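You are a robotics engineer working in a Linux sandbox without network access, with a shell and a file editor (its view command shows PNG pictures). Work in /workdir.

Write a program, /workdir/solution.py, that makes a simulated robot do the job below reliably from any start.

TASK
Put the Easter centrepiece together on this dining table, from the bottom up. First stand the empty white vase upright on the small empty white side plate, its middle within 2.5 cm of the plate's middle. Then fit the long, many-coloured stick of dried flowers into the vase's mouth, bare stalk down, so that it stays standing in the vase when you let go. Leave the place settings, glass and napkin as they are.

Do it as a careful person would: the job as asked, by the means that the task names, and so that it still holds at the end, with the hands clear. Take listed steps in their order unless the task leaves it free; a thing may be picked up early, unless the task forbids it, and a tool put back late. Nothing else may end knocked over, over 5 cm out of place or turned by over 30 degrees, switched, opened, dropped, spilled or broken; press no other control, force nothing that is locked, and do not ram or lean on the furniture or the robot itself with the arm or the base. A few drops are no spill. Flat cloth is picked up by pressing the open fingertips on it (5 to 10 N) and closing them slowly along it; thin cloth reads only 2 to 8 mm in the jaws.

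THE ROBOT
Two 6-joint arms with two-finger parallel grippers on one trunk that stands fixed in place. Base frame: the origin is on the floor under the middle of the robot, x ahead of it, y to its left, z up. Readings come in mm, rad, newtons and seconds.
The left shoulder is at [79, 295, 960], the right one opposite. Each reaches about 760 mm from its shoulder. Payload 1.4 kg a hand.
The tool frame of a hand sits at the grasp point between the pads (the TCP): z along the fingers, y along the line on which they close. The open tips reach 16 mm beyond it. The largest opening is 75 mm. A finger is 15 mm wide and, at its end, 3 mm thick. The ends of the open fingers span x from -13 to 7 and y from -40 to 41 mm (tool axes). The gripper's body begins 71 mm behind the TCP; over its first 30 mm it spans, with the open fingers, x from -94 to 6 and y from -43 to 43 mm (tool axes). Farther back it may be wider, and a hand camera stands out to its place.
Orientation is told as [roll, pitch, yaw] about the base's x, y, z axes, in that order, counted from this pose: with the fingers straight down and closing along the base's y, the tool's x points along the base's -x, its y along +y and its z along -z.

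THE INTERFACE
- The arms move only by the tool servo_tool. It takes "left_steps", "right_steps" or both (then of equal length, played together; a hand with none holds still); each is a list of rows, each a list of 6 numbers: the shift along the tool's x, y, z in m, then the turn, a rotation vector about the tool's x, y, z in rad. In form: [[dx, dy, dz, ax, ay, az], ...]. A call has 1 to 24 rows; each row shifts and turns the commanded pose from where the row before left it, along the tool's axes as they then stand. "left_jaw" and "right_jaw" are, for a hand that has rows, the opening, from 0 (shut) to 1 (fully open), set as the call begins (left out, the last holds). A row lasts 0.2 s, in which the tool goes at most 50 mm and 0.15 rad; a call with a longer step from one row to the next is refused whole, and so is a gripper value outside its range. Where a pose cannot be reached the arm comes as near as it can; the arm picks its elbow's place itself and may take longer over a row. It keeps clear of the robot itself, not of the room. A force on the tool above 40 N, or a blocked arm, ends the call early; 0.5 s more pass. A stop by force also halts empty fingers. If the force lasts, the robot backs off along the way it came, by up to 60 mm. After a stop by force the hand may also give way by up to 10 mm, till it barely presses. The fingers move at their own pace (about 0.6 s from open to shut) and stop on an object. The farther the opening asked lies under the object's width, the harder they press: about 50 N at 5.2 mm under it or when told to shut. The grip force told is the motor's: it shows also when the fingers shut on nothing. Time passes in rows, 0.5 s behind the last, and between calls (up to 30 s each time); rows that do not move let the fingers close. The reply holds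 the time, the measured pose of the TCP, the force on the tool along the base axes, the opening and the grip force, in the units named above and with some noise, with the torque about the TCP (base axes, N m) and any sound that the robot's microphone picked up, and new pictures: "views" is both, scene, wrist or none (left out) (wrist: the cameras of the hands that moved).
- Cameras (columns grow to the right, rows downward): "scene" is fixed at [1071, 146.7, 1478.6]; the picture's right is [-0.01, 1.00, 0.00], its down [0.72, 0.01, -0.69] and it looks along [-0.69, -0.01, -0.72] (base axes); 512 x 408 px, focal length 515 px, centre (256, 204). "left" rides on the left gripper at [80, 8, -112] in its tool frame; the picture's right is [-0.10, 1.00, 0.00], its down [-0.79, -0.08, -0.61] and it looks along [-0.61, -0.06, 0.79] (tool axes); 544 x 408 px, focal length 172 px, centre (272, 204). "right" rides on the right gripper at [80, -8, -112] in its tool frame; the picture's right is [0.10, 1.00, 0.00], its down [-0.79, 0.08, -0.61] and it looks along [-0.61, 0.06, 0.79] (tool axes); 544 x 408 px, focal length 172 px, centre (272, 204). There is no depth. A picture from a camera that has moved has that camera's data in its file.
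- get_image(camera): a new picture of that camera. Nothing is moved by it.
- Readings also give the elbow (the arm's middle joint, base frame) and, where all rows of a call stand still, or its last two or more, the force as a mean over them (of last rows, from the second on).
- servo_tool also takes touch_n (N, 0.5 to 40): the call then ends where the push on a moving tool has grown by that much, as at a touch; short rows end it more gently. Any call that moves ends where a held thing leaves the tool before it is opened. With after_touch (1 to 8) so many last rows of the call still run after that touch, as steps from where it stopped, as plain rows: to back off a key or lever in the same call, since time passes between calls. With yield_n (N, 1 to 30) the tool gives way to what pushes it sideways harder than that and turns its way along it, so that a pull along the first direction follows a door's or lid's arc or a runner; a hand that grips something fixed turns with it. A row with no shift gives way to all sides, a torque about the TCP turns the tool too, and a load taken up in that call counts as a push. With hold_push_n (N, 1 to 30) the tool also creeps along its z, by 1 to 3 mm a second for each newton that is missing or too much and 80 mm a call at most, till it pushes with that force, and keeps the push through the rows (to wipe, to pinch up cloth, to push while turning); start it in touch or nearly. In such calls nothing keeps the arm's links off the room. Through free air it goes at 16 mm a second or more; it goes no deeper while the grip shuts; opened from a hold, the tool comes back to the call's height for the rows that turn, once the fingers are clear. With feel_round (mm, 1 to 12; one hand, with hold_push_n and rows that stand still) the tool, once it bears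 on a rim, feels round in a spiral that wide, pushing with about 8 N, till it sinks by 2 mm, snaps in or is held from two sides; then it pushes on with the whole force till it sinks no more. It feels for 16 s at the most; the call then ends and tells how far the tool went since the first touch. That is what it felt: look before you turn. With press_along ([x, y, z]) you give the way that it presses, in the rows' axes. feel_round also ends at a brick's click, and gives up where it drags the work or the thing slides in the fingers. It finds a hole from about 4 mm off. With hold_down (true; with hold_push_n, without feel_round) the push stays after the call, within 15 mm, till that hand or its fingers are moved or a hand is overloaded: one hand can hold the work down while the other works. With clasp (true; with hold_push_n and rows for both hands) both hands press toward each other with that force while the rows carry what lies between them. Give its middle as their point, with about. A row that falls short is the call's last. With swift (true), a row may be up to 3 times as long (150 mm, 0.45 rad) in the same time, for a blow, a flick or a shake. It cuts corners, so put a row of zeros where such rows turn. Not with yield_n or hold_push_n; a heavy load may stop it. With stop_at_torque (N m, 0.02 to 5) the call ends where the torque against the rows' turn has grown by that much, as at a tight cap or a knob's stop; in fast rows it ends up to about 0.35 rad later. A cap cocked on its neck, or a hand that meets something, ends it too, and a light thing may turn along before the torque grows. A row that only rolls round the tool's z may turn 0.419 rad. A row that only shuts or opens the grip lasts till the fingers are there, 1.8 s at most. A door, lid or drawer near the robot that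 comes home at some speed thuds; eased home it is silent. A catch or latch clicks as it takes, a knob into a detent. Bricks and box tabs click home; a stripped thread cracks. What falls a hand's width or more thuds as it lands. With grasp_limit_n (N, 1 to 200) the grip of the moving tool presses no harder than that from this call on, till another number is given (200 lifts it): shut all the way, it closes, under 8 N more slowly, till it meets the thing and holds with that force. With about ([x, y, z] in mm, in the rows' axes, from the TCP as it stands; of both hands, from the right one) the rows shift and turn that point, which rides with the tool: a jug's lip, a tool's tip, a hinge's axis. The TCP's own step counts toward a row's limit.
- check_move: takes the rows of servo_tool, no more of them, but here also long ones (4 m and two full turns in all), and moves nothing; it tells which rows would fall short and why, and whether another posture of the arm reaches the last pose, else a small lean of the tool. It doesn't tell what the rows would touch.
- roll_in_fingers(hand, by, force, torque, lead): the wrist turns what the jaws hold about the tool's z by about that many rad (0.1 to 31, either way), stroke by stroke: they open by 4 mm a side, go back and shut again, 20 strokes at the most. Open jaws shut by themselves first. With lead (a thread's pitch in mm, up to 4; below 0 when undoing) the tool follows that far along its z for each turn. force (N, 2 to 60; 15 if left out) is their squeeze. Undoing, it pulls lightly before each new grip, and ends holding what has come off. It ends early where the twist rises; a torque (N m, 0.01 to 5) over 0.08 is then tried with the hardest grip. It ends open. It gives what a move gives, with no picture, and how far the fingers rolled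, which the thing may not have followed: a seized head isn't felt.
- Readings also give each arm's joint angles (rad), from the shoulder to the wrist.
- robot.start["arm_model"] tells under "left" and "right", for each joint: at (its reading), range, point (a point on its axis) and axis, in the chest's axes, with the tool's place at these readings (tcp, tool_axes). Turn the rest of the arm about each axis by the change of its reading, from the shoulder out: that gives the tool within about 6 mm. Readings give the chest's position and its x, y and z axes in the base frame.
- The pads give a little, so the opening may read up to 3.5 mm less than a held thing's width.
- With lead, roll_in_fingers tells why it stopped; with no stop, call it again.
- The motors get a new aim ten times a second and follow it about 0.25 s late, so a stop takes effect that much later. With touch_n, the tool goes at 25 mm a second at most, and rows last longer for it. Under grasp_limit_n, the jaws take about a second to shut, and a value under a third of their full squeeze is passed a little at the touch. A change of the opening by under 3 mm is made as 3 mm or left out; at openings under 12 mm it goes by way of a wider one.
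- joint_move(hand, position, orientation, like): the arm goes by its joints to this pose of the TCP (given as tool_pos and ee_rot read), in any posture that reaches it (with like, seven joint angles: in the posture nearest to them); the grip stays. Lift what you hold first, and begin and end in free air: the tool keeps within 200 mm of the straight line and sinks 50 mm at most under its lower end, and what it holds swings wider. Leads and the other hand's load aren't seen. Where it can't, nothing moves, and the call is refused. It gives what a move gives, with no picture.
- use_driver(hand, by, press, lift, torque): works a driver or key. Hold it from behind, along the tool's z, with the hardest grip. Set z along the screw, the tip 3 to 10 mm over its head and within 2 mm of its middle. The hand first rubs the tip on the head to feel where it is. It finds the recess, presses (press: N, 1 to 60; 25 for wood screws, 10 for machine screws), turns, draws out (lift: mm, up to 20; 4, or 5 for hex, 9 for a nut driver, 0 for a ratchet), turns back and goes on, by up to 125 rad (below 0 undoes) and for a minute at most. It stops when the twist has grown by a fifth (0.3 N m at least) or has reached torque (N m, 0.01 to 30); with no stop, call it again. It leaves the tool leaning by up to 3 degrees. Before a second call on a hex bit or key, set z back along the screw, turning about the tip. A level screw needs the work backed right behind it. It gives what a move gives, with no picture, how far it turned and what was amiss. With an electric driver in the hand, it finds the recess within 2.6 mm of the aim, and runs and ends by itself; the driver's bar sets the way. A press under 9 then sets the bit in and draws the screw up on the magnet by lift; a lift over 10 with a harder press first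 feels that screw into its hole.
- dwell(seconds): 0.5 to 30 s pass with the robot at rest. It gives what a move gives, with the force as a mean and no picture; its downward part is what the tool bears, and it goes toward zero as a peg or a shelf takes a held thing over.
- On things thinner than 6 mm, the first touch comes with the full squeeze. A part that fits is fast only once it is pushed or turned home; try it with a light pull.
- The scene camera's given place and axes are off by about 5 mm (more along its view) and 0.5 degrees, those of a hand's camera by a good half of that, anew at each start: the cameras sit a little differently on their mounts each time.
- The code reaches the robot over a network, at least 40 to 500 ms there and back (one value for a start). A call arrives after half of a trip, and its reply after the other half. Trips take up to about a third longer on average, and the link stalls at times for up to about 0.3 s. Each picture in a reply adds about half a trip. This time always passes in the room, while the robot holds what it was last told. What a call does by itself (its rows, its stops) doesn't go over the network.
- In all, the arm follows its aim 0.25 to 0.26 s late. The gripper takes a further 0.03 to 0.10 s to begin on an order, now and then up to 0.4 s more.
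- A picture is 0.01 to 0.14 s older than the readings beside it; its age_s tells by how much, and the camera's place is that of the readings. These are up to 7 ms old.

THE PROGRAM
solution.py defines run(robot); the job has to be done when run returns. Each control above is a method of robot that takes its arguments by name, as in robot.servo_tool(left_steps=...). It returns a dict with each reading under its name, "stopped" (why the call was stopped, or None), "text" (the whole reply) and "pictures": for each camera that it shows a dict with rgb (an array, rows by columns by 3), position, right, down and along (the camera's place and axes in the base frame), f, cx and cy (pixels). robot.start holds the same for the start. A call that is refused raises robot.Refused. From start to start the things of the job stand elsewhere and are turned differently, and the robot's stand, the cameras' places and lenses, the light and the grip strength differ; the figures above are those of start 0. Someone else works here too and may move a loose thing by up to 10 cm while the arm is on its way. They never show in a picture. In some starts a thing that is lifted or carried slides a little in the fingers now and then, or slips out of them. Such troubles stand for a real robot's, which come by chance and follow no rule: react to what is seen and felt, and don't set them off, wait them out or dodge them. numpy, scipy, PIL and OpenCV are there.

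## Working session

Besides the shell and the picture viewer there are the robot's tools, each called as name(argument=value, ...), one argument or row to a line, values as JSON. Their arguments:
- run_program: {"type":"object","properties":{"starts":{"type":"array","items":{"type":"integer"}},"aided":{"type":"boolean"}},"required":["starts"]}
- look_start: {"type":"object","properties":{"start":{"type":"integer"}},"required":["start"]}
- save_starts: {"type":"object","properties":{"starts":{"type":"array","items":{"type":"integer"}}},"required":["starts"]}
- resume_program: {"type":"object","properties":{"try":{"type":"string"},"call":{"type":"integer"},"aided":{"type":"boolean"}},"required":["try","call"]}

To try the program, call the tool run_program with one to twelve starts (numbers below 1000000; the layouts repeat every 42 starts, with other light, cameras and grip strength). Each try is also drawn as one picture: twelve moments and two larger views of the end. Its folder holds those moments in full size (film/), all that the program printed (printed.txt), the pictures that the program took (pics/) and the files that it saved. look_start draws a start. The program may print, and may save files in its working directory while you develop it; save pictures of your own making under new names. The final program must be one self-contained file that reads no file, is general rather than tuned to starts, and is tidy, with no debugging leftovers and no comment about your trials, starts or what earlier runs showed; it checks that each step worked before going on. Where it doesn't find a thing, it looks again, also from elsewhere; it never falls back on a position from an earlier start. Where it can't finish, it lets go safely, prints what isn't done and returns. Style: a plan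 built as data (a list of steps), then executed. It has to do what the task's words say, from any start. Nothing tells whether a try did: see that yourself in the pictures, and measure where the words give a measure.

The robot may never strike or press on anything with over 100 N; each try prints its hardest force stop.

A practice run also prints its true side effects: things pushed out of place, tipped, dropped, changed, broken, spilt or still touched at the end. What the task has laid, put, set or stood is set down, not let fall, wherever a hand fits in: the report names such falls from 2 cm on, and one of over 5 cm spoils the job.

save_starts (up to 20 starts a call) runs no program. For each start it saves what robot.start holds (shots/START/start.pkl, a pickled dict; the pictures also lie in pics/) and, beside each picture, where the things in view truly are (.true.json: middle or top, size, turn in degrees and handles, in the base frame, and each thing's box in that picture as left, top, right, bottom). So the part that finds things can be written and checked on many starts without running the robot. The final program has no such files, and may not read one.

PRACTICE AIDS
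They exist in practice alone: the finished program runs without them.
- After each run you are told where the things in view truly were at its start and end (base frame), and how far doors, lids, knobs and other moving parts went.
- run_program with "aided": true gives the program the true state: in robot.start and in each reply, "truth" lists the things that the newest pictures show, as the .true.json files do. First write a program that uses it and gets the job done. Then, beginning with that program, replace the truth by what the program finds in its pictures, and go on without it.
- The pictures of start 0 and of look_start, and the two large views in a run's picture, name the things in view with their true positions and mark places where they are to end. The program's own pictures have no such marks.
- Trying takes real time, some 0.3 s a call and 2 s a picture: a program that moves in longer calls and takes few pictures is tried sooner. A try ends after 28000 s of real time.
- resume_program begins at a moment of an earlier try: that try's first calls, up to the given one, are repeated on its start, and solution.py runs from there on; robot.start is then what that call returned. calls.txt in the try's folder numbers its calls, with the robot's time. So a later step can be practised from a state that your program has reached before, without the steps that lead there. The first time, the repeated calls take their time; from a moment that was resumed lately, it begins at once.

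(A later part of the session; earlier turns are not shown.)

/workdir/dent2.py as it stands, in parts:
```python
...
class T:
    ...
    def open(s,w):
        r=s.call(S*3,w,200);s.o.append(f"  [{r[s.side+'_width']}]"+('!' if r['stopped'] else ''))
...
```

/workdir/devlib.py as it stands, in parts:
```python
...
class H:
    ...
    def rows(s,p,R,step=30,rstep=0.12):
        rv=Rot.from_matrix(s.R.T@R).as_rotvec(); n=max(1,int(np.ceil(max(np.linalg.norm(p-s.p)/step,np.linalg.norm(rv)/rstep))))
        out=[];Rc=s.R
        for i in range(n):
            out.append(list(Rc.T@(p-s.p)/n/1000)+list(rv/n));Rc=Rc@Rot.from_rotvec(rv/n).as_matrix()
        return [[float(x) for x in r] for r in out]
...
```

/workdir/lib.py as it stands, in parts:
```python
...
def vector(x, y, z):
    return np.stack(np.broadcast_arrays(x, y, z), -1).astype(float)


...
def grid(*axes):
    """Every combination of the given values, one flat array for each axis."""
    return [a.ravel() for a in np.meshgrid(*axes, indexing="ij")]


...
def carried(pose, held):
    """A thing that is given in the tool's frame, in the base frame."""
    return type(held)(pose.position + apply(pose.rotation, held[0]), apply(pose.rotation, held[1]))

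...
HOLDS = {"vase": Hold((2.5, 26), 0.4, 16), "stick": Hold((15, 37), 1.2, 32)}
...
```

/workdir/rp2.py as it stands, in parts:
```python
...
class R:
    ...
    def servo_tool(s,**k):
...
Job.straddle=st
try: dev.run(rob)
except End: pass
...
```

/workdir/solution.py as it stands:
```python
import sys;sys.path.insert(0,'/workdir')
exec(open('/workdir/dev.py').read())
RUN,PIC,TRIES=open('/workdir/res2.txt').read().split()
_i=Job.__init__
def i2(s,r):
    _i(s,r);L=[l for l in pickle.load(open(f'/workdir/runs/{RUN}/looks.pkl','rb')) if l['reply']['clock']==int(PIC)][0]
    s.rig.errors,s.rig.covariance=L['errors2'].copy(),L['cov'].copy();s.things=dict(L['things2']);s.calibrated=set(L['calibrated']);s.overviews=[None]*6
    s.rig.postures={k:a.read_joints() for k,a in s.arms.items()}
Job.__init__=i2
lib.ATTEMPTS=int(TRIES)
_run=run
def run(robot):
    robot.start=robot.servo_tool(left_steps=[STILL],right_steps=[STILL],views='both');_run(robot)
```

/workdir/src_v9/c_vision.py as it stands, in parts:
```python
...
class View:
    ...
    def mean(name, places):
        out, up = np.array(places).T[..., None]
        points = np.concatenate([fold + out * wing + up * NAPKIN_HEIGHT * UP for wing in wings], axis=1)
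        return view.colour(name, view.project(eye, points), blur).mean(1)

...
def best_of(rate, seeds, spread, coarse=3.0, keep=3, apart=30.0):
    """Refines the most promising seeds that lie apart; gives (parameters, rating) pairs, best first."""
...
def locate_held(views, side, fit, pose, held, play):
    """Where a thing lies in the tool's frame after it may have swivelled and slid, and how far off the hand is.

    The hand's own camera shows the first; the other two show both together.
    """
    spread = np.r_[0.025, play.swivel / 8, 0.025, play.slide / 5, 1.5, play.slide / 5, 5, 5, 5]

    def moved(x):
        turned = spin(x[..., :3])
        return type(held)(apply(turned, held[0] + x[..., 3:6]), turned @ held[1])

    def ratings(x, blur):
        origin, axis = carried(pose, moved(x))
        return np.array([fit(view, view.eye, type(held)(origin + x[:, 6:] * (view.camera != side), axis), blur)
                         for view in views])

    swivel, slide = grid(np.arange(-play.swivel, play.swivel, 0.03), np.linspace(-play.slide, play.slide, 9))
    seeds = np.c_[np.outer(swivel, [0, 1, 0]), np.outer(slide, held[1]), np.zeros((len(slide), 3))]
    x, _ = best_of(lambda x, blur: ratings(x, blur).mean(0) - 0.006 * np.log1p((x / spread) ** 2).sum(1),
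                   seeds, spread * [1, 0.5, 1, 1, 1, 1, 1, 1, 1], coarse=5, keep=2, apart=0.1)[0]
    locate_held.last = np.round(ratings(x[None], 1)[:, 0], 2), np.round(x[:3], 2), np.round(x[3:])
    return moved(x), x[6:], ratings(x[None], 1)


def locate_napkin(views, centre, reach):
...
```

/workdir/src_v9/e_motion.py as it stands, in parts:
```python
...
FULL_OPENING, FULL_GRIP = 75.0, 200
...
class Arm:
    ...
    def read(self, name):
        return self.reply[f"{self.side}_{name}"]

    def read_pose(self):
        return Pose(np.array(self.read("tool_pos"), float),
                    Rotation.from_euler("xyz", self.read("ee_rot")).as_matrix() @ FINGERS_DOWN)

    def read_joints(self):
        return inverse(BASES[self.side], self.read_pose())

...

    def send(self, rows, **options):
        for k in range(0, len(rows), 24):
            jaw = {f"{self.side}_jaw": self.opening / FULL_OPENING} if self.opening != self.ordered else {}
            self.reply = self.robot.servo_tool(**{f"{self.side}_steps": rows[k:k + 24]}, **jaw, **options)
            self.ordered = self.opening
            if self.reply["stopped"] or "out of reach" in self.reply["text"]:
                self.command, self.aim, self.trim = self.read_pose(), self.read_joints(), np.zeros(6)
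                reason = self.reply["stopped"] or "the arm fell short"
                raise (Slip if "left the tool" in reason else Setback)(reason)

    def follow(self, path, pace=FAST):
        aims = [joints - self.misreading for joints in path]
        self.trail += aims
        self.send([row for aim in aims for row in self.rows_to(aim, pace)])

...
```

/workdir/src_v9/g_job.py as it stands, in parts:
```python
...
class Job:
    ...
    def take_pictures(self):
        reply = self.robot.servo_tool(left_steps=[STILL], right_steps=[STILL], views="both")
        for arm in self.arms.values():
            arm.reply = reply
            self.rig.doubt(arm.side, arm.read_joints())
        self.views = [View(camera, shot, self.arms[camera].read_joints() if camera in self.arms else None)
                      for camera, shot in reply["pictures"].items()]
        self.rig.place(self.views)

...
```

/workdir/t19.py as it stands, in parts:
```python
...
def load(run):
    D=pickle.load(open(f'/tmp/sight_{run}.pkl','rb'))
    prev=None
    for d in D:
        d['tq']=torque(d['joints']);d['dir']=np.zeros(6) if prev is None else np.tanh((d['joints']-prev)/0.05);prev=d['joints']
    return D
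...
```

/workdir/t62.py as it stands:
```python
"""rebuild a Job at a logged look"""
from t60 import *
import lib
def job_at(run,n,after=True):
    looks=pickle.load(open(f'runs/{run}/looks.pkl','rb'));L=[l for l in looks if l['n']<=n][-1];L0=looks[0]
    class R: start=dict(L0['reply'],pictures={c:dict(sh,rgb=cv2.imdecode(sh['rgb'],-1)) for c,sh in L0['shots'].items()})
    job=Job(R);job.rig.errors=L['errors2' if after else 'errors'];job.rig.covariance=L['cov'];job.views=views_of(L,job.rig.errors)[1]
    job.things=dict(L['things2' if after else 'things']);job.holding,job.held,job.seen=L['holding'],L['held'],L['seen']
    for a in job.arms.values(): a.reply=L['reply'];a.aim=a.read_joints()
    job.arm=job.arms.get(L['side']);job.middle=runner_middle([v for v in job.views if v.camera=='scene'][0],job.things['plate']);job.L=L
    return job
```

```bash
cd /workdir && cp good_v9.py solution.py; cut -c1-260 runs/121_start168/dev.txt; echo; grep -n "margin\|straddle" runs/118_start168/dev.txt | cut -c1-300
```

```text
#1 t=281 look 2.9s plate 0.77 [452, -27, 768] err [0, 1, 0] | stick 0.79 [558, 211, 776] err [-1, 1, 0] | vase 0.81 [452, -30, 825] err [0, 2, 1] tilt 1/0 
       [('sp', 0.79, 0.4), ('sv', 0.85, 1.0), ('ss', 0.8, 0.6), ('rp', 0.71, 0.4), ('rv', 0.78, 0.6), ('rs', 0.3, 1.0), ('lv', 0.64, 0.9), ('ls', 0.65, 0.2)] L [-0.3, 0.8, 0.5, 0.0, -0.0, -1.2] [5, 4, 7]
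#3 t=292 look 3.0s plate 0.78 [452, -27, 768] err [0, 1, 0] | stick 0.78 [558, 211, 776] err [-1, 1, 0] | vase 0.77 [451, -30, 825] err [-1, 2, 1] tilt 1/0 
       [('sp', 0.8, 0.6), ('sv', 0.85, 0.7), ('ss', 0.8, 0.6), ('rp', 0.72, 0.8), ('rv', 0.78, 0.3), ('rs', 0.3, 1.0), ('lv', 0.64, 0.7), ('ls', 0.69, 1.5)] L [-0.4, 1.0, 0.1, 0.2, -0.1, -1.3] [1, 6, 9]
#3 t=292 survey [0, 0] 0 0 [] [338.0, 80.0, 837.0] [[369, 363, 1015], [386, -268, 933]]
#5 t=302 look 2.6s plate 0.78 [452, -27, 768] err [0, 1, 0] | stick 0.74 [557, 210, 776] err [-2, 0, 0] | vase 0.84 [451, -30, 825] err [-1, 2, 1] tilt 1/0 
       [('sp', 0.8, 0.4), ('sv', 0.85, 0.4), ('ss', 0.8, 0.8), ('rp', 0.72, 0.5), ('rv', 0.78, 0.4), ('rs', 0.3, 0.9), ('ls', 0.8, 0.8)] L [-0.5, 0.9, 0.1, 0.1, 0.0, -1.2] [3, 6, 8]
#7 t=307 look 2.6s plate 0.77 [452, -27, 768] err [0, 1, 0] | stick 0.78 [557, 211, 776] err [-2, 1, 0] | vase 0.79 [451, -30, 825] err [-1, 2, 1] tilt 1/0 
       [('sp', 0.8, 0.5), ('sv', 0.86, 0.8), ('ss', 0.8, 0.7), ('rp', 0.71, 0.4), ('rv', 0.77, 0.6), ('rs', 0.3, 0.9), ('ls', 0.82, 0.8)] L [-0.5, 0.9, -0.0, 0.1, 0.1, -1.2] [2, 6, 9]
#12 t=318 straddle 0.0s left tcp [524, 180, 780] miss [-1, -2, -1] q [-0.24, 1.0, 1.15, 0.9, 0.13, 0.97] w 47.9 g 0.1 F [-6.8, 1.2, 0.6]
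       hold [-219, 0, 44] [0.98, 0.0, -0.17] tilt 9
#39 t=347 take_hold 0.0s left tcp [525, 180, 780] miss [0, -2, -1] q [-0.24, 1.0, 1.15, 0.89, 0.14, 0.97] w 29.7 g 1.2 F [0.7, -1.3, 1.0]
#39 t=347 grip_stick 0.0s left tcp [525, 180, 780] miss [0, -2, -1] q [-0.24, 1.0, 1.15, 0.89, 0.14, 0.97] w 29.7 g 1.2 F [0.7, -1.3, 1.0]
#56 t=364 look 1.6s plate 0.78 [452, -27, 768] err [0, 1, 0] | vase 0.80 [451, -30, 825] err [-1, 2, 1] tilt 1/0 
       [('sp', 0.79, 0.5), ('sv', 0.86, 0.8), ('rp', 0.72, 0.6), ('rv', 0.78, 0.8)] L [-0.5, 0.9, -0.0, 0.1, 0.1, -1.2] [2, 6, 5]
       HELD [0.55 0.28 0.5 ] [-0.    0.   -0.01] [-0. -0.  4. -1.  3.  3.] s 224 w 29.7 tilt 89 [565, 222, 886] err [-2, 5, 0] 1 [870.0, 903.0]
#59 t=369 lift_stick 2.0s left tcp [532, 191, 896] miss [-1, -2, 7] q [-0.21, 0.94, 0.81, 1.28, 0.13, 0.95] w 29.7 g 0.7 F [-0.1, -0.4, -1.7]
#63 t=385 look 1.6s plate 0.76 [452, -27, 768] err [0, 1, 0] | vase 0.80 [451, -30, 825] err [-1, 2, 1] tilt 1/0 
       [('sp', 0.8, 0.5), ('sv', 0.85, 0.4), ('rp', 0.71, 0.4), ('rv', 0.78, 0.4)] L [-0.5, 0.9, -0.0, 0.1, 0.1, -1.2] [1, 9, 9]
       HELD [0.23 0.1  0.44] [0.   0.02 0.02] [-0. -1. -0. -1. -7. -1.] s 224 w 29.7 tilt 11 [463, -6, 1105] err [1, 1, 6] 80 [919.0, 1278.0]
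#66 t=390 raise_stick_over_vase 2.9s left tcp [459, -5, 1151] miss [-2, 0, 6] q [-1.0, 0.86, 0.54, 1.55, 1.21, -1.68] w 29.7 g 1.4 F [-0.4, 3.6, -2.5]
#69 t=395 look 1.8s plate 0.78 [452, -27, 768] err [0, 1, 0] | vase 0.80 [452, -30, 825] err [0, 2, 1] tilt 1/0 
       [('sp', 0.79, 0.6), ('sv', 0.83, 0.6), ('rp', 0.72, 0.8), ('rv', 0.78, 1.1)] L [-0.5, 0.9, -0.0, 0.1, 0.1, -1.2] [-1, 2, 8]
       HELD [0.13 0.27 0.43] [-0. -0. -0.] [-1. -0.  1. -2. -1. -2.] s 225 w 29.7 tilt 18 [466, -1, 1013] err [-1, 0, 3] 74 [834.0, 1187.0]
#76 t=407 release 0.0s left tcp [477, 23, 985] miss [-1, -2, 8] q [-0.91, 0.65, 1.43, 0.71, 0.94, -1.71] w 75.0 g 0.0 F [1.4, -3.1, 0.1]
#78 t=410 look 3.0s plate 0.79 [452, -27, 768] err [0, 1, 0] | stick 0.73 [476, 16, 927] err [-2, -2, 1] | vase 0.77 [452, -28, 825] err [-1, 2, 1] tilt 1/0 
       [('sp', 0.81, 0.8), ('sv', 0.81, 1.2), ('rp', 0.72, 1.0), ('rv', 0.75, 1.4), ('lp', 0.55, 0.6), ('lv', 0.78, 0.9)] L [-0.3, 0.7, 0.3, 0.2, 0.0, -1.3] [5, 3, 2]
#82 t=426 look 2.9s plate 0.78 [451, -27, 768] err [-1, 1, 0] | stick 0.54 [481, 24, 925] err [3, 6, -1] | vase 0.75 [452, -28, 824] err [-1, 2, 0] tilt 0/0 
       [('sp', 0.8, 0.7), ('sv', 0.79, 1.6), ('rp', 0.73, 1.1), ('rv', 0.74, 1.4), ('lp', 0.64, 1.4), ('lv', 0.63, 0.7)] L [-0.2, 0.5, 0.4, 0.2, -0.3, -1.5] [5, 1, 4]
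#82 t=426 survey [0, 0] 0 0 [] [338.0, 80.0, 837.0] [[438, 292, 942], [350, -249, 937]]

10:#4 t=12 straddle 0.0s left tcp [678, 225, 856] miss [0, 0, 0] q [-0.14, 1.0, 0.96, 0.45, 0.06, 0.07] w 52.0 g 0.0 F [-0.7, 0.6, -0.3]
12:      margin 0.122 read [-0.13  1.01  0.95  0.44  0.07  0.09] err [-0.5 -0.1  0.2  0.7 -0.5 -1.2] [4. 6. 0.] aimpos [678. 224. 858.] None
27:#9 t=38 straddle 0.0s left tcp [665, 217, 856] miss [0, 0, 0] q [-0.16, 0.94, 1.09, 0.38, 0.06, 0.06] w 52.0 g 0.0 F [-0.7, 0.6, -0.3]
29:      margin 0.151 read [-0.15  0.93  1.09  0.37  0.07  0.09] err [-0.7  0.2  0.   0.8 -0.6 -1.4] [5. 8. 2.] aimpos [665. 216. 858.] None
62:#20 t=96 straddle 0.0s left tcp [532, 179, 780] miss [0, 0, 0] q [-0.41, 0.9, 1.44, 0.73, 0.16, -1.98] w 48.0 g 0.0 F [-0.7, 0.6, -0.3]
64:      margin 0.076 read [-0.4   0.89  1.43  0.73  0.17 -1.96] err [-0.3  0.5  0.7  0.1 -0.4 -1.5] [ 7.  7. 13.] aimpos [531. 174. 775.] StickGrip(place=np.float64(222.0), way=np.int64(-1), lean=np.float64(0.17453292519943295), roll=np.float64(0.0), depth=np.float64(11.5))
65:   SETBACK straddle
76:#24 t=113 straddle 0.0s left tcp [528, 181, 780] miss [0, 0, 0] q [-0.4, 0.89, 1.46, 0.72, 0.16, -1.99] w 48.0 g 0.0 F [-0.7, 0.6, -0.3]
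78:      margin 0.065 read [-0.4   0.87  1.46  0.72  0.16 -1.97] err [-0.3  0.7  0.3  0.1 -0.1 -1.3] [ 5.  6. 13.] aimpos [528. 177. 774.] StickGrip(place=np.float64(222.0), way=np.int64(-1), lean=np.float64(0.17453292519943295), roll=np.float64(0.0), depth=np.float64(11.5))
79:   SETBACK straddle
90:#28 t=130 straddle 0.0s left tcp [525, 181, 781] miss [0, 0, 0] q [-0.24, 1.01, 1.16, 0.87, 0.14, 0.97] w 48.0 g 0.0 F [-0.7, 0.6, -0.3]
92:      margin 0.167 read [-0.23  1.    1.16  0.87  0.14  0.99] err [-0.4  0.8  0.2 -0.1  0.  -1.1] [ 2.  5. 15.] aimpos [527. 178. 773.] StickGrip(place=np.float64(222.0), way=np.int64(1), lean=np.float64(0.17453292519943295), roll=np.float64(0.0), depth=np.float64(11.5))
93:   SETBACK straddle
104:#32 t=147 straddle 0.0s left tcp [523, 182, 781] miss [0, 0, 0] q [-0.23, 1.01, 1.17, 0.87, 0.14, 0.96] w 48.0 g 0.0 F [-0.7, 0.6, -0.3]
106:      margin 0.169 read [-0.23  1.    1.17  0.87  0.14  0.98] err [-0.2  0.6  0.2 -0.2  0.  -1.1] [ 1.  3. 14.] aimpos [525. 179. 772.] StickGrip(place=np.float64(222.0), way=np.int64(1), lean=np.float64(0.17453292519943295), roll=np.float64(0.0), depth=np.float64(11.5))
```

```bash
cd /workdir && cat > probe2.py <<'E'
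def run(robot):
    s=robot.start
    print(s['text'][:1500])
E
cp probe2.py solution.py; cat runs/118_start168/printed.txt | cut -c1-400 | head -5
```

```text
Setback: the vase has slipped out of the fingers
Setback: the fingers did not get around the stick
Setback: the fingers did not get around the stick
Setback: the fingers did not get around the stick
Setback: the fingers did not get around the stick
```

resume_program(
  try="118_start168",
  call=82,
)

```text
start 168: the program ran to its end; ended at 227 s after 0 calls; force stops 0; side effects: none; picture: runs/122_start168/film.png
truly, at the start (base frame, mm): vase middle [671.0, 272.0, 820.0], turned 140.0 degrees; side plate middle [453.0, -28.0, 768.0], turned 135.0 degrees; dried flower palm middle [394.0, 47.0, 775.0], turned -135.0 degrees; folded daffodil napkin middle [338.0, 80.0, 837.0], turned -133.0 degrees; tall glass middle [317.0, 111.0, 828.0], turned 135.0 degrees; boiled egg half middle [360.0, 344.0, 777.0], turned 39.0 degrees; soup plate middle [346.0, 357.0, 784.0], turned 126.0 degrees; glass charger plate middle [346.0, 361.0, 770.0], turned -154.0 degrees; sausage slice middle [351.0, 388.0, 773.0], turned 135.0 degrees; soup spoon middle [171.0, 258.0, 766.0], turned -42.0 degrees; fork middle [455.0, 534.0, 766.0], turned -48.0 degrees
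truly, at the end (base frame, mm): vase middle [452.0, -32.0, 824.0], turned 104.0 degrees; side plate middle [452.0, -28.0, 768.0], turned 135.0 degrees; dried flower palm middle [564.0, 207.0, 775.0], turned -136.0 degrees; vase top [452.0, -32.0, 770.0], turned 104.0 degrees; folded daffodil napkin middle [338.0, 80.0, 837.0], turned -133.0 degrees; tall glass middle [317.0, 111.0, 828.0], turned 135.0 degrees; boiled egg half middle [360.0, 344.0, 777.0], turned 39.0 degrees; soup plate middle [346.0, 357.0, 784.0], turned 126.0 degrees; glass charger plate middle [346.0, 361.0, 770.0], turned -154.0 degrees; sausage slice middle [351.0, 388.0, 773.0], turned 135.0 degrees; fork middle [647.0, -226.0, 766.0], turned 137.0 degrees; sausage slice middle [759.0, -22.0, 773.0], turned 135.0 degrees; glass charger plate middle [757.0, -49.0, 770.0], turned 118.0 degrees; soup plate middle [758.0, -49.0, 784.0], turned -70.0 degrees; soup spoon middle [171.0, 258.0, 766.0], turned -42.0 degrees; boiled egg half middle [771.0, -65.0, 777.0], turned 43.0 degrees
clock: 226.9
left_tool_pos: [518.4, 170.3, 777.0]
left_ee_rot: [-0.004, 0.161, -2.353]
left_contact_force: [1.2, -1.8, 8.8]
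left_wrist_torque: [-0.26, -0.09, -0.07]
left_width: 47.6
left_finger_force: 0.0
left_joint angles: [0.414, 0.873, 0.0, 1.442, 0.773, 1.723, -1.943]
left_elbow: [263.9, 211.1, 1130.0]
right_tool_pos: [384.2, -273.5, 934.0]
right_ee_rot: [0.438, 0.036, -0.462]
right_contact_force: [0.4, 0.5, -1.1]
right_wrist_torque: [0.01, -0.03, -0.02]
right_width: 75.0
right_finger_force: 0.0
right_joint angles: [-0.173, 0.267, 0.0, 1.777, 1.0, 1.141, 0.319]
right_elbow: [147.9, -315.1, 1215.1]
left joints allow a turn about the tool's z of: [0.0, -4.014]
chest position: [-0.1, 0.1, 960.1]
chest axes: [[1.0, 0.0, 0.0003], [0.0, 1.0, 0.0001], [-0.0003, -0.0001, 1.0]]
```

resume_program(
  try="118_start168",
  call=84,
)

```text
start 168: the program ran to its end; ended at 229 s after 0 calls; force stops 0; side effects: none; picture: runs/123_start168/film.png
truly, at the start (base frame, mm): vase middle [671.0, 272.0, 820.0], turned 140.0 degrees; side plate middle [453.0, -28.0, 768.0], turned 135.0 degrees; dried flower palm middle [394.0, 47.0, 775.0], turned -135.0 degrees; folded daffodil napkin middle [338.0, 80.0, 837.0], turned -133.0 degrees; tall glass middle [317.0, 111.0, 828.0], turned 135.0 degrees; boiled egg half middle [360.0, 344.0, 777.0], turned 39.0 degrees; soup plate middle [346.0, 357.0, 784.0], turned 126.0 degrees; glass charger plate middle [346.0, 361.0, 770.0], turned -154.0 degrees; sausage slice middle [351.0, 388.0, 773.0], turned 135.0 degrees; soup spoon middle [171.0, 258.0, 766.0], turned -42.0 degrees; fork middle [455.0, 534.0, 766.0], turned -48.0 degrees
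truly, at the end (base frame, mm): vase middle [452.0, -32.0, 824.0], turned 104.0 degrees; side plate middle [452.0, -28.0, 768.0], turned 135.0 degrees; dried flower palm middle [564.0, 207.0, 775.0], turned -136.0 degrees; folded daffodil napkin middle [338.0, 80.0, 837.0], turned -133.0 degrees; tall glass middle [317.0, 111.0, 828.0], turned 135.0 degrees; boiled egg half middle [360.0, 344.0, 777.0], turned 39.0 degrees; soup plate middle [346.0, 357.0, 784.0], turned 126.0 degrees; glass charger plate middle [346.0, 361.0, 770.0], turned -154.0 degrees; fork middle [647.0, -226.0, 766.0], turned 137.0 degrees; sausage slice middle [759.0, -22.0, 773.0], turned 135.0 degrees; glass charger plate middle [757.0, -49.0, 770.0], turned 118.0 degrees; soup plate middle [758.0, -49.0, 784.0], turned -70.0 degrees; soup spoon middle [171.0, 258.0, 766.0], turned -42.0 degrees; boiled egg half middle [771.0, -65.0, 777.0], turned 43.0 degrees; fork middle [455.0, 534.0, 766.0], turned -48.0 degrees; soup spoon middle [926.0, 53.0, 766.0], turned 136.0 degrees
clock: 229.1
left_tool_pos: [519.9, 171.7, 777.2]
left_ee_rot: [-0.011, 0.164, -2.363]
left_contact_force: [-9.3, -0.7, 9.7]
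left_wrist_torque: [-0.2, -0.12, -0.1]
left_width: 47.6
left_finger_force: 0.0
left_joint angles: [0.412, 0.878, 0.0, 1.433, 0.782, 1.726, -1.955]
left_elbow: [263.9, 211.1, 1129.0]
right_tool_pos: [384.2, -273.5, 934.0]
right_ee_rot: [0.438, 0.036, -0.462]
right_contact_force: [0.4, 0.5, -1.1]
right_wrist_torque: [0.01, -0.03, -0.02]
right_width: 75.0
right_finger_force: 0.0
right_joint angles: [-0.173, 0.267, 0.0, 1.777, 1.0, 1.141, 0.319]
right_elbow: [147.9, -315.1, 1215.1]
left joints allow a turn about the tool's z of: [0.0, -4.189]
chest position: [-0.2, -0.0, 960.1]
chest axes: [[1.0, 0.0, 0.0003], [0.0, 1.0, 0.0001], [-0.0003, -0.0001, 1.0]]
```

```bash
cd /workdir && cp good_v9.py solution.py; cp -r runs/118_start168/looks.pkl /tmp/looks168.pkl; cp runs/118_start168/dev.txt /tmp/dev168.txt; sed 's/^try: dev.run(rob)/_l=Job.look\ndef lk(j):\n    _l(j);print(rob.i,{s:(a.miss().round().tolist(),np.degrees(a.read_joints()-a.aim).round(1).tolist()) for s,a in j.arms.items() if s=="left"},flush=True)\nJob.look=lk\ntry: dev.run(rob)/; s/^os.system.*//' rp2.py > rp3.py; time python3 rp3.py 118_start168 113 lost:21 fail:96 fail:113
```

```text
1 {'left': ([0.0, 0.0, 0.0], [0.0, -0.0, 0.0, -0.0, 0.0, 0.0])}
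6 {'left': ([-14.0, -6.0, -9.0], [0.6, 4.3, -4.6, 10.3, -1.2, 0.5])}
9 {'left': ([1.0, -0.0, 1.0], [-0.0, 0.3, -0.8, 0.4, 0.1, 0.1])}
12 {'left': ([-0.0, 1.0, -0.0], [-0.0, 0.0, 0.0, 0.1, 0.2, -0.1])}
21 {'left': ([1.0, -4.0, 3.0], [-0.4, -0.1, -0.1, -0.3, 0.5, 0.5])}
Setback: the vase has slipped out of the fingers
30 {'left': ([-5.0, -1.0, -27.0], [-0.2, 1.8, 1.2, 0.6, 0.0, 0.4])}
33 {'left': ([8.0, 1.0, -3.0], [-0.6, -0.5, 1.7, -3.9, -0.0, -1.4])}
36 {'left': ([-6.0, -3.0, -23.0], [-0.2, 1.6, 1.0, 0.5, -0.4, 0.7])}
38 {'left': ([-11.0, -2.0, -27.0], [-0.2, 1.3, 2.2, -0.2, -0.3, 0.7])}
49 {'left': ([-14.0, -0.0, -38.0], [-0.1, 2.8, 1.0, 1.5, -0.3, 0.7])}
55 {'left': ([-3.0, 1.0, -2.0], [-0.0, -0.0, 0.1, 0.7, -0.3, 0.1])}
59 {'left': ([-2.0, -0.0, -3.0], [0.0, 0.2, 0.2, 0.1, -0.7, 0.3])}
72 {'left': ([-8.0, -1.0, -12.0], [0.2, 1.5, -0.7, 1.9, -2.4, 1.4])}
75 {'left': ([-13.0, -4.0, -3.0], [1.0, -0.0, 2.4, 1.0, -0.2, 3.1])}
78 {'left': ([-13.0, -2.0, -12.0], [-0.3, 0.8, 2.5, 0.1, -1.2, -0.1])}
80 {'left': ([-13.0, -4.0, -12.0], [-0.7, 0.7, 2.4, -0.6, -1.0, 0.6])}
90 {'left': ([-11.0, -2.0, -23.0], [-0.2, 1.8, 1.2, 0.9, -0.9, 0.4])}
92 {'left': ([-2.0, -5.0, -5.0], [-0.8, 1.7, -0.8, 2.0, 0.1, -0.6])}
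94 {'left': ([-11.0, -5.0, -17.0], [-0.5, 1.3, 0.7, 0.7, -1.8, 0.5])}
96 {'left': ([-14.0, -3.0, -18.0], [-0.5, 1.4, 0.9, 0.9, -1.5, 0.5])}
Setback: straddle
107 {'left': ([-12.0, 0.0, -14.0], [-0.3, 1.4, 0.1, 2.0, -0.9, 0.3])}
109 {'left': ([1.0, -0.0, -3.0], [1.1, -0.3, 2.3, -2.6, -2.4, 1.8])}
111 {'left': ([-11.0, -4.0, -17.0], [-0.5, 1.3, 1.0, 0.4, -1.6, 0.6])}
113 {'left': ([-15.0, -3.0, -18.0], [-0.6, 1.1, 1.5, 0.2, -1.5, 0.8])}
Setback: straddle
real	1m18.506s
user	1m20.409s
sys	0m0.651s
```

```bash
cd /workdir && sed -n 1,26p runs/118_start168/calls.txt; ls runs/118_start168/pics | head -40 | tr '\n' ' '; cat > t67.py <<'E'
import pickle,glob,collections
c=collections.Counter()
for f in sorted(glob.glob('runs/*/log.pkl')):
    try: L=pickle.load(open(f,'rb'))
    except Exception as e: continue
    for e in L:
        if len(e)==3 and isinstance(e[2],dict) and e[2].get('stopped'):
            k=e[1]
            if k.get('views'): print(f,e[0],e[2]['stopped'][:100])
            c[e[2]['stopped'][:40]]+=1
print(c.most_common(12))
E
python3 t67.py
```

```text
1 1.1 s servo_tool
2 9.1 s servo_tool
3 14.9 s servo_tool
4 15.8 s servo_tool
5 25.9 s servo_tool
6 26.8 s servo_tool
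7 31.9 s servo_tool
8 32.8 s servo_tool
9 37.1 s servo_tool
10 38.9 s servo_tool
11 41.0 s servo_tool
12 41.9 s servo_tool
13 43.4 s servo_tool
14 45.9 s servo_tool
15 47.0 s servo_tool
16 49.6 s servo_tool
17 51.1 s servo_tool
18 53.0 s servo_tool
19 53.9 s servo_tool
20 54.8 s servo_tool
21 56.1 s servo_tool
22 57.6 s servo_tool
23 58.5 s servo_tool
24 67.4 s servo_tool
25 68.6 s servo_tool
26 77.9 s servo_tool
000_left.json 000_left.png 000_right.json 000_right.png 000_scene.json 000_scene.png 001_left.json 001_left.png 001_right.json 001_right.png 001_scene.json 001_scene.png 006_left.json 006_left.png 006_right.json 006_right.png 006_scene.json 006_scene.png 009_left.json 009_left.png 009_right.json 009_right.png 009_scene.json 009_scene.png 012_left.json 012_left.png 012_right.json 012_right.png 012_scene.json 012_scene.png 021_left.json 021_left.png 021_right.json 021_right.png 021_scene.json 021_scene.png 030_left.json 030_left.png 030_right.json 030_right.png [('stopped in row 1 (left hand): the held t', 36), ('stopped in row 9 (left hand): the held t', 6), ('stopped in row 10 (left hand): the held ', 5), ('stopped in row 5 (left hand): the held t', 4), ('stopped in row 3 (left hand): the held t', 4), ('stopped in row 8 (left hand): the held t', 3), ('stopped in row 12 (left hand): the held ', 3), ('stopped in row 7 (right hand): the held ', 2), ('stopped in row 15 (left hand): the held ', 2), ('stopped in row 7 (left hand): the held t', 2), ('stopped in row 13 (left hand): the held ', 2), ('stopped in row 6 (left hand): the held t', 2)]
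```

```bash
cd /workdir && cat > probe2.py <<'E'
def run(robot):
    s=robot.start
    print(s['stopped'],'|',[(k,s['left_'+k]) for k in ('tool_pos','width','finger_force','contact_force')],list(s['pictures']),[l for l in s['text'].splitlines() if not l.startswith(('left_','right_','chest','clock'))])
E
cp probe2.py solution.py
```

```text
(no output)
```

resume_program(
  try="118_start168",
  call=18,
)

```text
start 168: the program ran to its end; ended at 53 s after 0 calls; force stops 0; side effects: none; picture: runs/124_start168/film.png
truly, at the start (base frame, mm): vase middle [671.0, 272.0, 820.0], turned 140.0 degrees; side plate middle [453.0, -28.0, 768.0], turned 135.0 degrees; dried flower palm middle [394.0, 47.0, 775.0], turned -135.0 degrees; folded daffodil napkin middle [338.0, 80.0, 837.0], turned -133.0 degrees; tall glass middle [317.0, 111.0, 828.0], turned 135.0 degrees; boiled egg half middle [360.0, 344.0, 777.0], turned 39.0 degrees; soup plate middle [346.0, 357.0, 784.0], turned 126.0 degrees; glass charger plate middle [346.0, 361.0, 770.0], turned -154.0 degrees; sausage slice middle [351.0, 388.0, 773.0], turned 135.0 degrees; soup spoon middle [171.0, 258.0, 766.0], turned -42.0 degrees; fork middle [455.0, 534.0, 766.0], turned -48.0 degrees
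truly, at the end (base frame, mm): vase middle [659.0, 264.0, 820.0], turned 134.0 degrees; side plate middle [453.0, -28.0, 768.0], turned 135.0 degrees; dried flower palm middle [394.0, 47.0, 775.0], turned -135.0 degrees; vase top [659.0, 264.0, 766.0], turned 134.0 degrees; sausage slice middle [759.0, -22.0, 773.0], turned 135.0 degrees; fork middle [647.0, -226.0, 766.0], turned 137.0 degrees; soup plate middle [758.0, -49.0, 784.0], turned -70.0 degrees; soup spoon middle [926.0, 53.0, 766.0], turned 136.0 degrees; glass charger plate middle [757.0, -49.0, 770.0], turned 118.0 degrees; folded daffodil napkin middle [782.0, 520.0, 837.0], turned -140.0 degrees; boiled egg half middle [771.0, -65.0, 777.0], turned 43.0 degrees; boiled egg half middle [360.0, 344.0, 777.0], turned 39.0 degrees; tall glass middle [753.0, 540.0, 828.0], turned 135.0 degrees; folded daffodil napkin middle [338.0, 80.0, 837.0], turned -133.0 degrees; soup plate middle [346.0, 357.0, 784.0], turned 126.0 degrees; glass charger plate middle [346.0, 361.0, 770.0], turned -154.0 degrees
None | [('tool_pos', [658.1, 222.0, 886.9]), ('width', 51.8), ('finger_force', 0.0), ('contact_force', [0.9, -0.1, 2.1])] [] ["left joints allow a turn about the tool's z of: [2.094, -1.92]"]
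```

resume_program(
  try="118_start168",
  call=15,
)

```text
start 168: the program ran to its end; ended at 47 s after 0 calls; force stops 0; side effects: none; picture: runs/125_start168/film.png
truly, at the start (base frame, mm): vase middle [671.0, 272.0, 820.0], turned 140.0 degrees; side plate middle [453.0, -28.0, 768.0], turned 135.0 degrees; dried flower palm middle [394.0, 47.0, 775.0], turned -135.0 degrees; folded daffodil napkin middle [338.0, 80.0, 837.0], turned -133.0 degrees; tall glass middle [317.0, 111.0, 828.0], turned 135.0 degrees; boiled egg half middle [360.0, 344.0, 777.0], turned 39.0 degrees; soup plate middle [346.0, 357.0, 784.0], turned 126.0 degrees; glass charger plate middle [346.0, 361.0, 770.0], turned -154.0 degrees; sausage slice middle [351.0, 388.0, 773.0], turned 135.0 degrees; soup spoon middle [171.0, 258.0, 766.0], turned -42.0 degrees; fork middle [455.0, 534.0, 766.0], turned -48.0 degrees
truly, at the end (base frame, mm): vase middle [659.0, 264.0, 820.0], turned 134.0 degrees; side plate middle [453.0, -28.0, 768.0], turned 135.0 degrees; dried flower palm middle [394.0, 47.0, 775.0], turned -135.0 degrees; vase top [659.0, 264.0, 766.0], turned 134.0 degrees; sausage slice middle [759.0, -22.0, 773.0], turned 135.0 degrees; fork middle [647.0, -226.0, 766.0], turned 137.0 degrees; soup plate middle [758.0, -49.0, 784.0], turned -70.0 degrees; soup spoon middle [926.0, 53.0, 766.0], turned 136.0 degrees; glass charger plate middle [757.0, -49.0, 770.0], turned 118.0 degrees; folded daffodil napkin middle [782.0, 520.0, 837.0], turned -140.0 degrees; boiled egg half middle [771.0, -65.0, 777.0], turned 43.0 degrees; tall glass middle [753.0, 540.0, 828.0], turned 135.0 degrees; boiled egg half middle [360.0, 344.0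, 777.0], turned 39.0 degrees; folded daffodil napkin middle [338.0, 80.0, 837.0], turned -133.0 degrees; soup plate middle [346.0, 357.0, 784.0], turned 126.0 degrees; glass charger plate middle [346.0, 361.0, 770.0], turned -154.0 degrees
stopped in row 1 (left hand): the held thing left the tool; the commanded pose is now the measured one | [('tool_pos', [668.2, 220.9, 901.2]), ('width', 0.0), ('finger_force', 35.1), ('contact_force', [-0.5, 0.0, 0.5])] ['scene', 'right', 'left'] ["left joints allow a turn about the tool's z of: [2.094, -1.92]", "right joints allow a turn about the tool's z of: [1.745, -2.443]", 'stopped in row 1 (left hand): the held thing left the tool; the commanded pose is now the measured one']
```

```bash
cd /workdir && cp good_v9.py solution.py && python3 - <<'E'
p='src/e_motion.py';s=open(p).read()
old=s[s.index("    def send(self, rows, **options):"):s.index("    def follow(self")]
new='''    def note(self, reply):
        """Takes in a reply; gives why the call ended early, if it did. The commands then go on from where the tool is."""
        self.reply = reply
        if reply["stopped"] or "out of reach" in reply["text"]:
            self.command, self.aim, self.trim = self.read_pose(), self.read_joints(), np.zeros(6)
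            return reply["stopped"] or "the arm fell short"
        return None

    def send(self, rows, **options):
        for k in range(0, len(rows), 24):
            jaw = {f"{self.side}_jaw": self.opening / FULL_OPENING} if self.opening != self.ordered else {}
            reason = self.note(self.robot.servo_tool(**{f"{self.side}_steps": rows[k:k + 24]}, **jaw, **options))
            self.ordered = self.opening
            if reason:
                raise (Slip if "left the tool" in reason else Setback)(reason)

'''
s=s.replace(old,new);open(p,'w').write(s)
p='src/g_job.py';s=open(p).read()
s=s.replace("            arm.reply = reply\n","            arm.note(reply)\n");open(p,'w').write(s)
E
sh build.sh; cut -c1-250 runs/118_start170/dev.txt | tail -32; grep -n "def best_of" -A22 src/c_vision.py; grep -n "def stick_fit" -A24 src/c_vision.py; cat t60.py
```

```text
#9 t=44 look 2.7s plate 0.63 [487, 6, 768] | stick 0.64 [428, 80, 776] | vase 0.76 [488, 3, 825] tilt 1/None 
       [('sv', 0.55, 0.8), ('rp', 0.68, 1.3), ('rv', 0.8, 0.6), ('rs', 0.71, 1.1), ('lp', 0.62, 1.2), ('lv', 0.69, 1.0), ('ls', 0.56, 0.7)] L [0.3, -0.6, 2.0, -5.6, 1.4, 2.1] [-5, 1, 2]
#10 t=46 look 3.0s plate 0.62 [488, 8, 768] | stick 0.60 [429, 82, 776] | vase 0.62 [490, 4, 824] tilt 0/None 
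       [('sv', 0.66, 1.4), ('rp', 0.7, 0.9), ('rv', 0.79, 1.3), ('rs', 0.71, 1.1), ('lp', 0.6, 1.6), ('lv', 0.71, 1.0), ('ls', 0.64, 0.4)] L [0.2, -0.4, 3.5, -7.6, 1.5, 2.2] [-10, -1, 11]
#10 t=46 drag_stick 6.5s left tcp [605, 277, 899] miss [0, 0, 0] q [-0.06, 0.88, 0.97, 0.84, 0.26, 0.84] w 13.0 g 0.1 F [-1.3, 0.2, 0.0]
#11 t=58 look 3.0s plate 0.72 [488, 7, 768] | stick 0.52 [591, 242, 776] | vase 0.77 [489, 3, 825] tilt 1/None 
       [('sv', 0.72, 0.8), ('ss', 0.43, 0.4), ('rp', 0.74, 1.1), ('rv', 0.82, 0.8), ('rs', 0.32, 0.8), ('ls', 0.57, 1.1)] L [0.4, -0.5, 3.3, -7.4, 1.5, 2.2] [-12, -2, 11]
#12 t=61 look 3.1s plate 0.73 [488, 7, 768] | stick 0.67 [590, 242, 776] | vase 0.76 [489, 3, 825] tilt 1/None 
       [('sp', 0.76, 0.6), ('sv', 0.73, 0.7), ('ss', 0.69, 1.1), ('rp', 0.74, 1.2), ('rv', 0.8, 0.6), ('rs', 0.31, 0.7), ('lv', 0.61, 1.3), ('ls', 0.7, 0.9)] L [0.0, -0.4, 3.2, -6.9, 1.7, 2.1] [-18, 2, 14]
#12 t=61 survey [399, 92] 138 0.39 [0.24] None [[396, 396, 1002], [384, -230, 935]]
#13 t=64 look 2.7s plate 0.71 [488, 7, 768] | stick 0.68 [588, 242, 776] | vase 0.75 [489, 3, 825] tilt 1/None 
       [('ss', 0.56, 0.9), ('rp', 0.74, 1.0), ('rv', 0.77, 0.7), ('rs', 0.31, 0.7), ('ls', 0.77, 0.9)] L [-0.0, -0.6, 3.2, -7.0, 1.8, 2.2] [-14, 2, 12]
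#14 t=66 look 2.8s plate 0.71 [487, 7, 768] | stick 0.71 [589, 243, 776] | vase 0.74 [489, 3, 825] tilt 1/None 
       [('sv', 0.5, 0.4), ('ss', 0.57, 0.7), ('rp', 0.74, 1.0), ('rv', 0.77, 0.5), ('ls', 0.76, 0.8)] L [-0.1, -0.6, 2.9, -6.8, 1.8, 2.2] [-13, 1, 10]
#14 t=66 straddle 0.0s left tcp [556, 212, 781] miss [0, 0, 0] q [-0.2, 1.07, 1.05, 0.81, 0.28, 0.93] w 48.0 g 0.1 F [-1.3, 0.2, 0.0]
       hold [-209, 0, 82] [0.94, 0.0, -0.34] tilt 20
      margin 0.131 read [-0.2   1.08  1.    0.93  0.25  0.89] err [-0.1 -0.6  2.9 -6.8  1.8  2.2] [-13.   1.  16.] aimpos [553. 211. 771.] StickGrip(place=np.float64(222.0), way=np.int64(1), lean=np.float64(0.3490658503988659), roll=np.float64(0.0), 
#14 t=66 take_hold 0.0s left tcp [556, 212, 781] miss [0, 0, 0] q [-0.2, 1.07, 1.05, 0.81, 0.28, 0.93] w 29.3 g 0.1 F [-1.3, 0.2, 0.0]
#14 t=66 grip_stick 0.0s left tcp [556, 212, 781] miss [0, 0, 0] q [-0.2, 1.07, 1.05, 0.81, 0.28, 0.93] w 29.3 g 0.1 F [-1.3, 0.2, 0.0]
#15 t=114 look 1.6s plate 0.71 [488, 7, 768] | vase 0.76 [489, 4, 825] tilt 1/None 
       [('sv', 0.46, 0.9), ('rp', 0.74, 1.1), ('rv', 0.79, 0.9)] L [-0.1, -0.6, 2.9, -6.8, 1.8, 2.2] [-13, 1, 16]
       HELD [0.45 0.23 0.56] [-0. -0. -0.] [-5. -1.  4.  0.  3. -5.] s 230 w 29.3 tilt 90 [606, 262, 877] 
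#15 t=114 lift_stick 2.0s left tcp [568, 227, 885] miss [-3, -2, 4] q [-0.17, 1.09, 0.59, 1.26, 0.28, 0.89] w 29.3 g 0.1 F [-1.3, 0.2, 0.0]
#16 t=122 look 1.6s plate 0.73 [488, 8, 768] | vase 0.69 [488, 3, 826] tilt 3/None 
       [('sp', 0.77, 0.6), ('sv', 0.72, 0.8), ('rp', 0.74, 0.6), ('rv', 0.76, 1.8), ('lv', 0.44, 1.5)] L [0.2, -0.2, 3.3, -8.2, 2.0, 2.3] [-8, -10, 20]
       HELD [-0.03  0.01  0.66] [ 0.   -0.01  0.01] [-1. -0.  4.  5.  0. -0.] s 232 w 29.3 tilt 12 [516, 22, 1100] 
#16 t=122 raise_stick_over_vase 2.9s left tcp [510, 27, 1154] miss [3, 0, -2] q [-0.84, 0.68, 0.84, 1.16, 1.02, -1.93] w 29.3 g 0.1 F [-1.3, 0.2, 0.0]
#17 t=128 look 1.9s plate 0.73 [488, 8, 768] | vase 0.72 [489, 4, 825] tilt 1/None 
       [('sp', 0.77, 0.7), ('sv', 0.66, 0.6), ('rp', 0.74, 0.7), ('rv', 0.75, 1.3)] L [0.2, -0.2, 3.3, -8.2, 2.0, 2.3] [-3, -10, 20]
       HELD [0.45 0.25 0.18] [ 0.01 -0.44 -0.11] [12.  1.  1. -9. 16. -4.] s 221 w 29.3 tilt 41 [483, 46, 1041] 
   SETBACK the stalk did not go into the vase
#17 t=128 back_out 0.0s left tcp [550, 211, 871] miss [0, 0, 0] q [-0.21, 0.94, 0.94, 1.05, 0.29, 0.95] w 52.0 g 0.1 F [-1.3, 0.2, 0.0]
204:def best_of(rate, seeds, spread, coarse=3.0, keep=3, apart=30.0):
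205-    """Refines the most promising seeds that lie apart; gives (parameters, rating) pairs, best first."""
206-    values = np.concatenate([rate(seeds[k:k + 1000], coarse) for k in range(0, len(seeds), 1000)])
207-    found = []
208-    for _ in range(keep):
209-        seed = seeds[values.argmax()]
210-        found.append(maximise(lambda x, progress: rate(x, blur_at(progress, coarse)), seed, spread,
211-                              rounds=4 + len(spread)))
212-        values = np.where(length(seeds[:, :2] - seed[:2]) < apart, -np.inf, values)
213-        if not np.isfinite(values.max()):
214-            break
215-    return sorted(found, key=lambda f: -f[1])
216-
217-
218-def jointly(fit, views, thing, blur):
219-    return np.mean([fit(view, view.eye, thing, blur) for view in views], axis=0)
220-
221-
222-def spots(centre, reach, step):
223-    offsets = np.arange(-reach, reach + step / 2, step)
224-    points = np.stack(grid(offsets, offsets), -1)
225-    return centre[:2] + points[length(points) <= 1.01 * reach]
226-
146:def stick_fit(view, eye, stick, blur):
147-    """Rates sticks by each band's colour on them against that colour beside them; from the head's end, petals look dark."""
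148-    tip, along = np.broadcast_arrays(*stick, eye.position)[:2]
149-    to_eye = eye.position - tip
150-    front = unit(to_eye - along * dot(to_eye, along))
151-    side = np.cross(along, front)
152-    end_on = 0.7 * ramp(dot(unit(to_eye - STICK_BALANCE * along), along), 0.5, 0.75)[..., None] * (along[:, 2:, None] > 0.5)
153-    total = weights = 0
154-    for name, start, end, radius in STICK_BANDS:
155-        count = int((end - start) / 7)
156-        places = start + (np.arange(count) + 0.5) * (end - start) / count
157-        across = np.array([[0.65, -0.75], [1, 0], [0.65, 0.75], [0, -1 - 5 / radius], [0, 1 + 5 / radius]]) * radius
158-        section = across[:, :1] * front[:, None] + across[:, 1:] * side[:, None]
159-        points = (tip[:, None] + places[:, None] * along[:, None])[:, :, None] + section[:, None]
160-        pixels = view.project(eye, points.reshape(len(tip), -1, 3)).reshape(len(tip), count, 5, 2)
161-        seen = view.colour(name, pixels, blur)
162-        if start and end_on.any():
163-            seen = np.maximum(seen, end_on * view.colour("dark", pixels, blur))
164-        weight = 0.6 if name == "straw" else 1.0
165-        total = total + weight * (seen[..., :3].mean(2) - seen[..., 3:].mean(2)).sum(1)
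166-        weights += weight * count
167-    return total / weights
168-
169-
170-def napkin_fit(view, eye, napkin, blur):
"""false alarms of the propped model, and held-or-not by sight"""
import sys,pickle,glob,time;from lib import *
def views_of(L,errors):
    rig=Rig();rig.errors=errors;vs=[]
    for c,sh in L['shots'].items():
        sh=dict(sh,rgb=cv2.imdecode(sh['rgb'],-1));j=None
        if c!='scene':
            r=L['reply'];j=inverse(BASES[c],Pose(np.array(r[c+'_tool_pos']),Rotation.from_euler('xyz',r[c+'_ee_rot']).as_matrix()@FINGERS_DOWN))
        vs.append(View(c,sh,j))
    rig.place(vs);return rig,vs
if __name__=='__main__':
  for d in [d for a in sys.argv[1:] for d in sorted(glob.glob(f'runs/{a}*'))]:
    o=[];looks=pickle.load(open(d+'/looks.pkl','rb'))
    for L in looks[6:]:
        if L['holding']=='vase': continue
        rig,vs=views_of(L,L['errors']);flat,fr=locate_lying_stick(vs);p,pr=locate_propped_stick(vs,flat);sr=locate_standing_stick(vs,L['things2']['vase'])[1]
        rise=(p.tip+205*p.along)[2]-775.5
        if L['holding']:
            s=L['side'];v=next(v for v in vs if v.camera==s);e=rig.errors_of(s)
            h=locate_held(vs,s,stick_fit,forward(BASES[s]+e[6:9],v.joints+e[:6]),L['held'],HOLDS['stick'])[2].mean()
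            o.append(f"H{h:.2f}/{max(fr,pr-.08,sr):.2f}")
        elif sr>fr: o.append(f"S{sr:.2f}/{pr:.2f}")
        else: o.append(f"{100*(pr-fr):.0f}"+(f"^{rise:.0f}" if rise>5 else ''))
    print(d[5:],*o,flush=True)
```

```bash
cd /workdir && python3 - <<'E'
p='src/c_vision.py';s=open(p).read()
old=s[s.index("    swivel, slide = grid(np.arange(-play.swivel"):s.index("    locate_held.last")]
new='''    swivel, slide = grid(np.arange(-play.swivel, play.swivel, 0.03), np.linspace(-play.slide, play.slide, 9))
    seeds = np.c_[np.outer(swivel, [0, 1, 0]), np.outer(slide, held[1]), np.zeros((len(slide), 3))]
    likeliest = seeds[ratings(seeds, 5)[[view.camera for view in views].index(side)].argmax()]
    offsets = vector(*grid(*[np.arange(-30, 31, 10)] * 3))
    seeds = np.vstack([seeds, likeliest + np.c_[np.zeros((len(offsets), 6)), offsets]])
    x, _ = best_of(lambda x, blur: ratings(x, blur).mean(0) - 0.006 * np.log1p((x / spread) ** 2).sum(1),
                   seeds, spread * [1, 0.5, 1, 1, 1, 1, 1, 1, 1], coarse=5, keep=2, apart=0.1)[0]
'''
s=s.replace(old,new);open(p,'w').write(s)
E
sh build.sh; cat src_v9/[a-z]_*.py > lib9.py; cat > t68.py <<'E'
from t62 import *
import lib9
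for n in (15,16,17):
    job=job_at('118_start170',n);a=job.arm
    for f in (lib9.locate_held,locate_held):
        t=time.time();h,o,r=f(job.views,a.side,stick_fit,a.pose,job.held,HOLDS['stick']);print(n,*f.last,(carried(a.pose,h).tip+o-job.things['vase'].foot).round(),round(time.time()-t,1))
E
python3 t68.py; ls runs/*/looks.pkl | cut -d/ -f2 | cut -d_ -f1 | uniq -c | tr '\n' ' '
```

```text
15 [0.45 0.23 0.56] [-0. -0. -0.] [-5. -1.  4.  0.  3. -5.] [247. 382. 111.] 0.3
15 [0.45 0.23 0.56] [-0. -0. -0.] [-5. -1.  4.  0.  3. -5.] [247. 382. 111.] 0.3
16 [-0.03  0.01  0.66] [ 0.   -0.01  0.01] [-1. -0.  4.  5.  0. -0.] [ 20. -14. 159.] 0.3
16 [0.48 0.14 0.65] [ 0.   -0.02  0.01] [ -0.  -0.   4. -28.   3.   0.] [-16. -13. 160.] 0.3
17 [0.45 0.25 0.18] [ 0.01 -0.44 -0.11] [12.  1.  1. -9. 16. -4.] [-61. -62. 142.] 0.3
17 [0.49 0.31 0.56] [-0.   -0.09 -0.  ] [ 15.  -0.  -4. -29.  -1.   3.] [-32. -29. 120.] 0.3
      4 012       3 013       3 014       3 017       3 020       3 022       1 023       1 025       2 042       1 043       4 075       2 076       8 077       8 086       6 095       3 096       6 098      10 103      12 104       2 107       6 108       1 109       1 110       1 111       6 112      12 117       2 118       2 119       1 121 
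```

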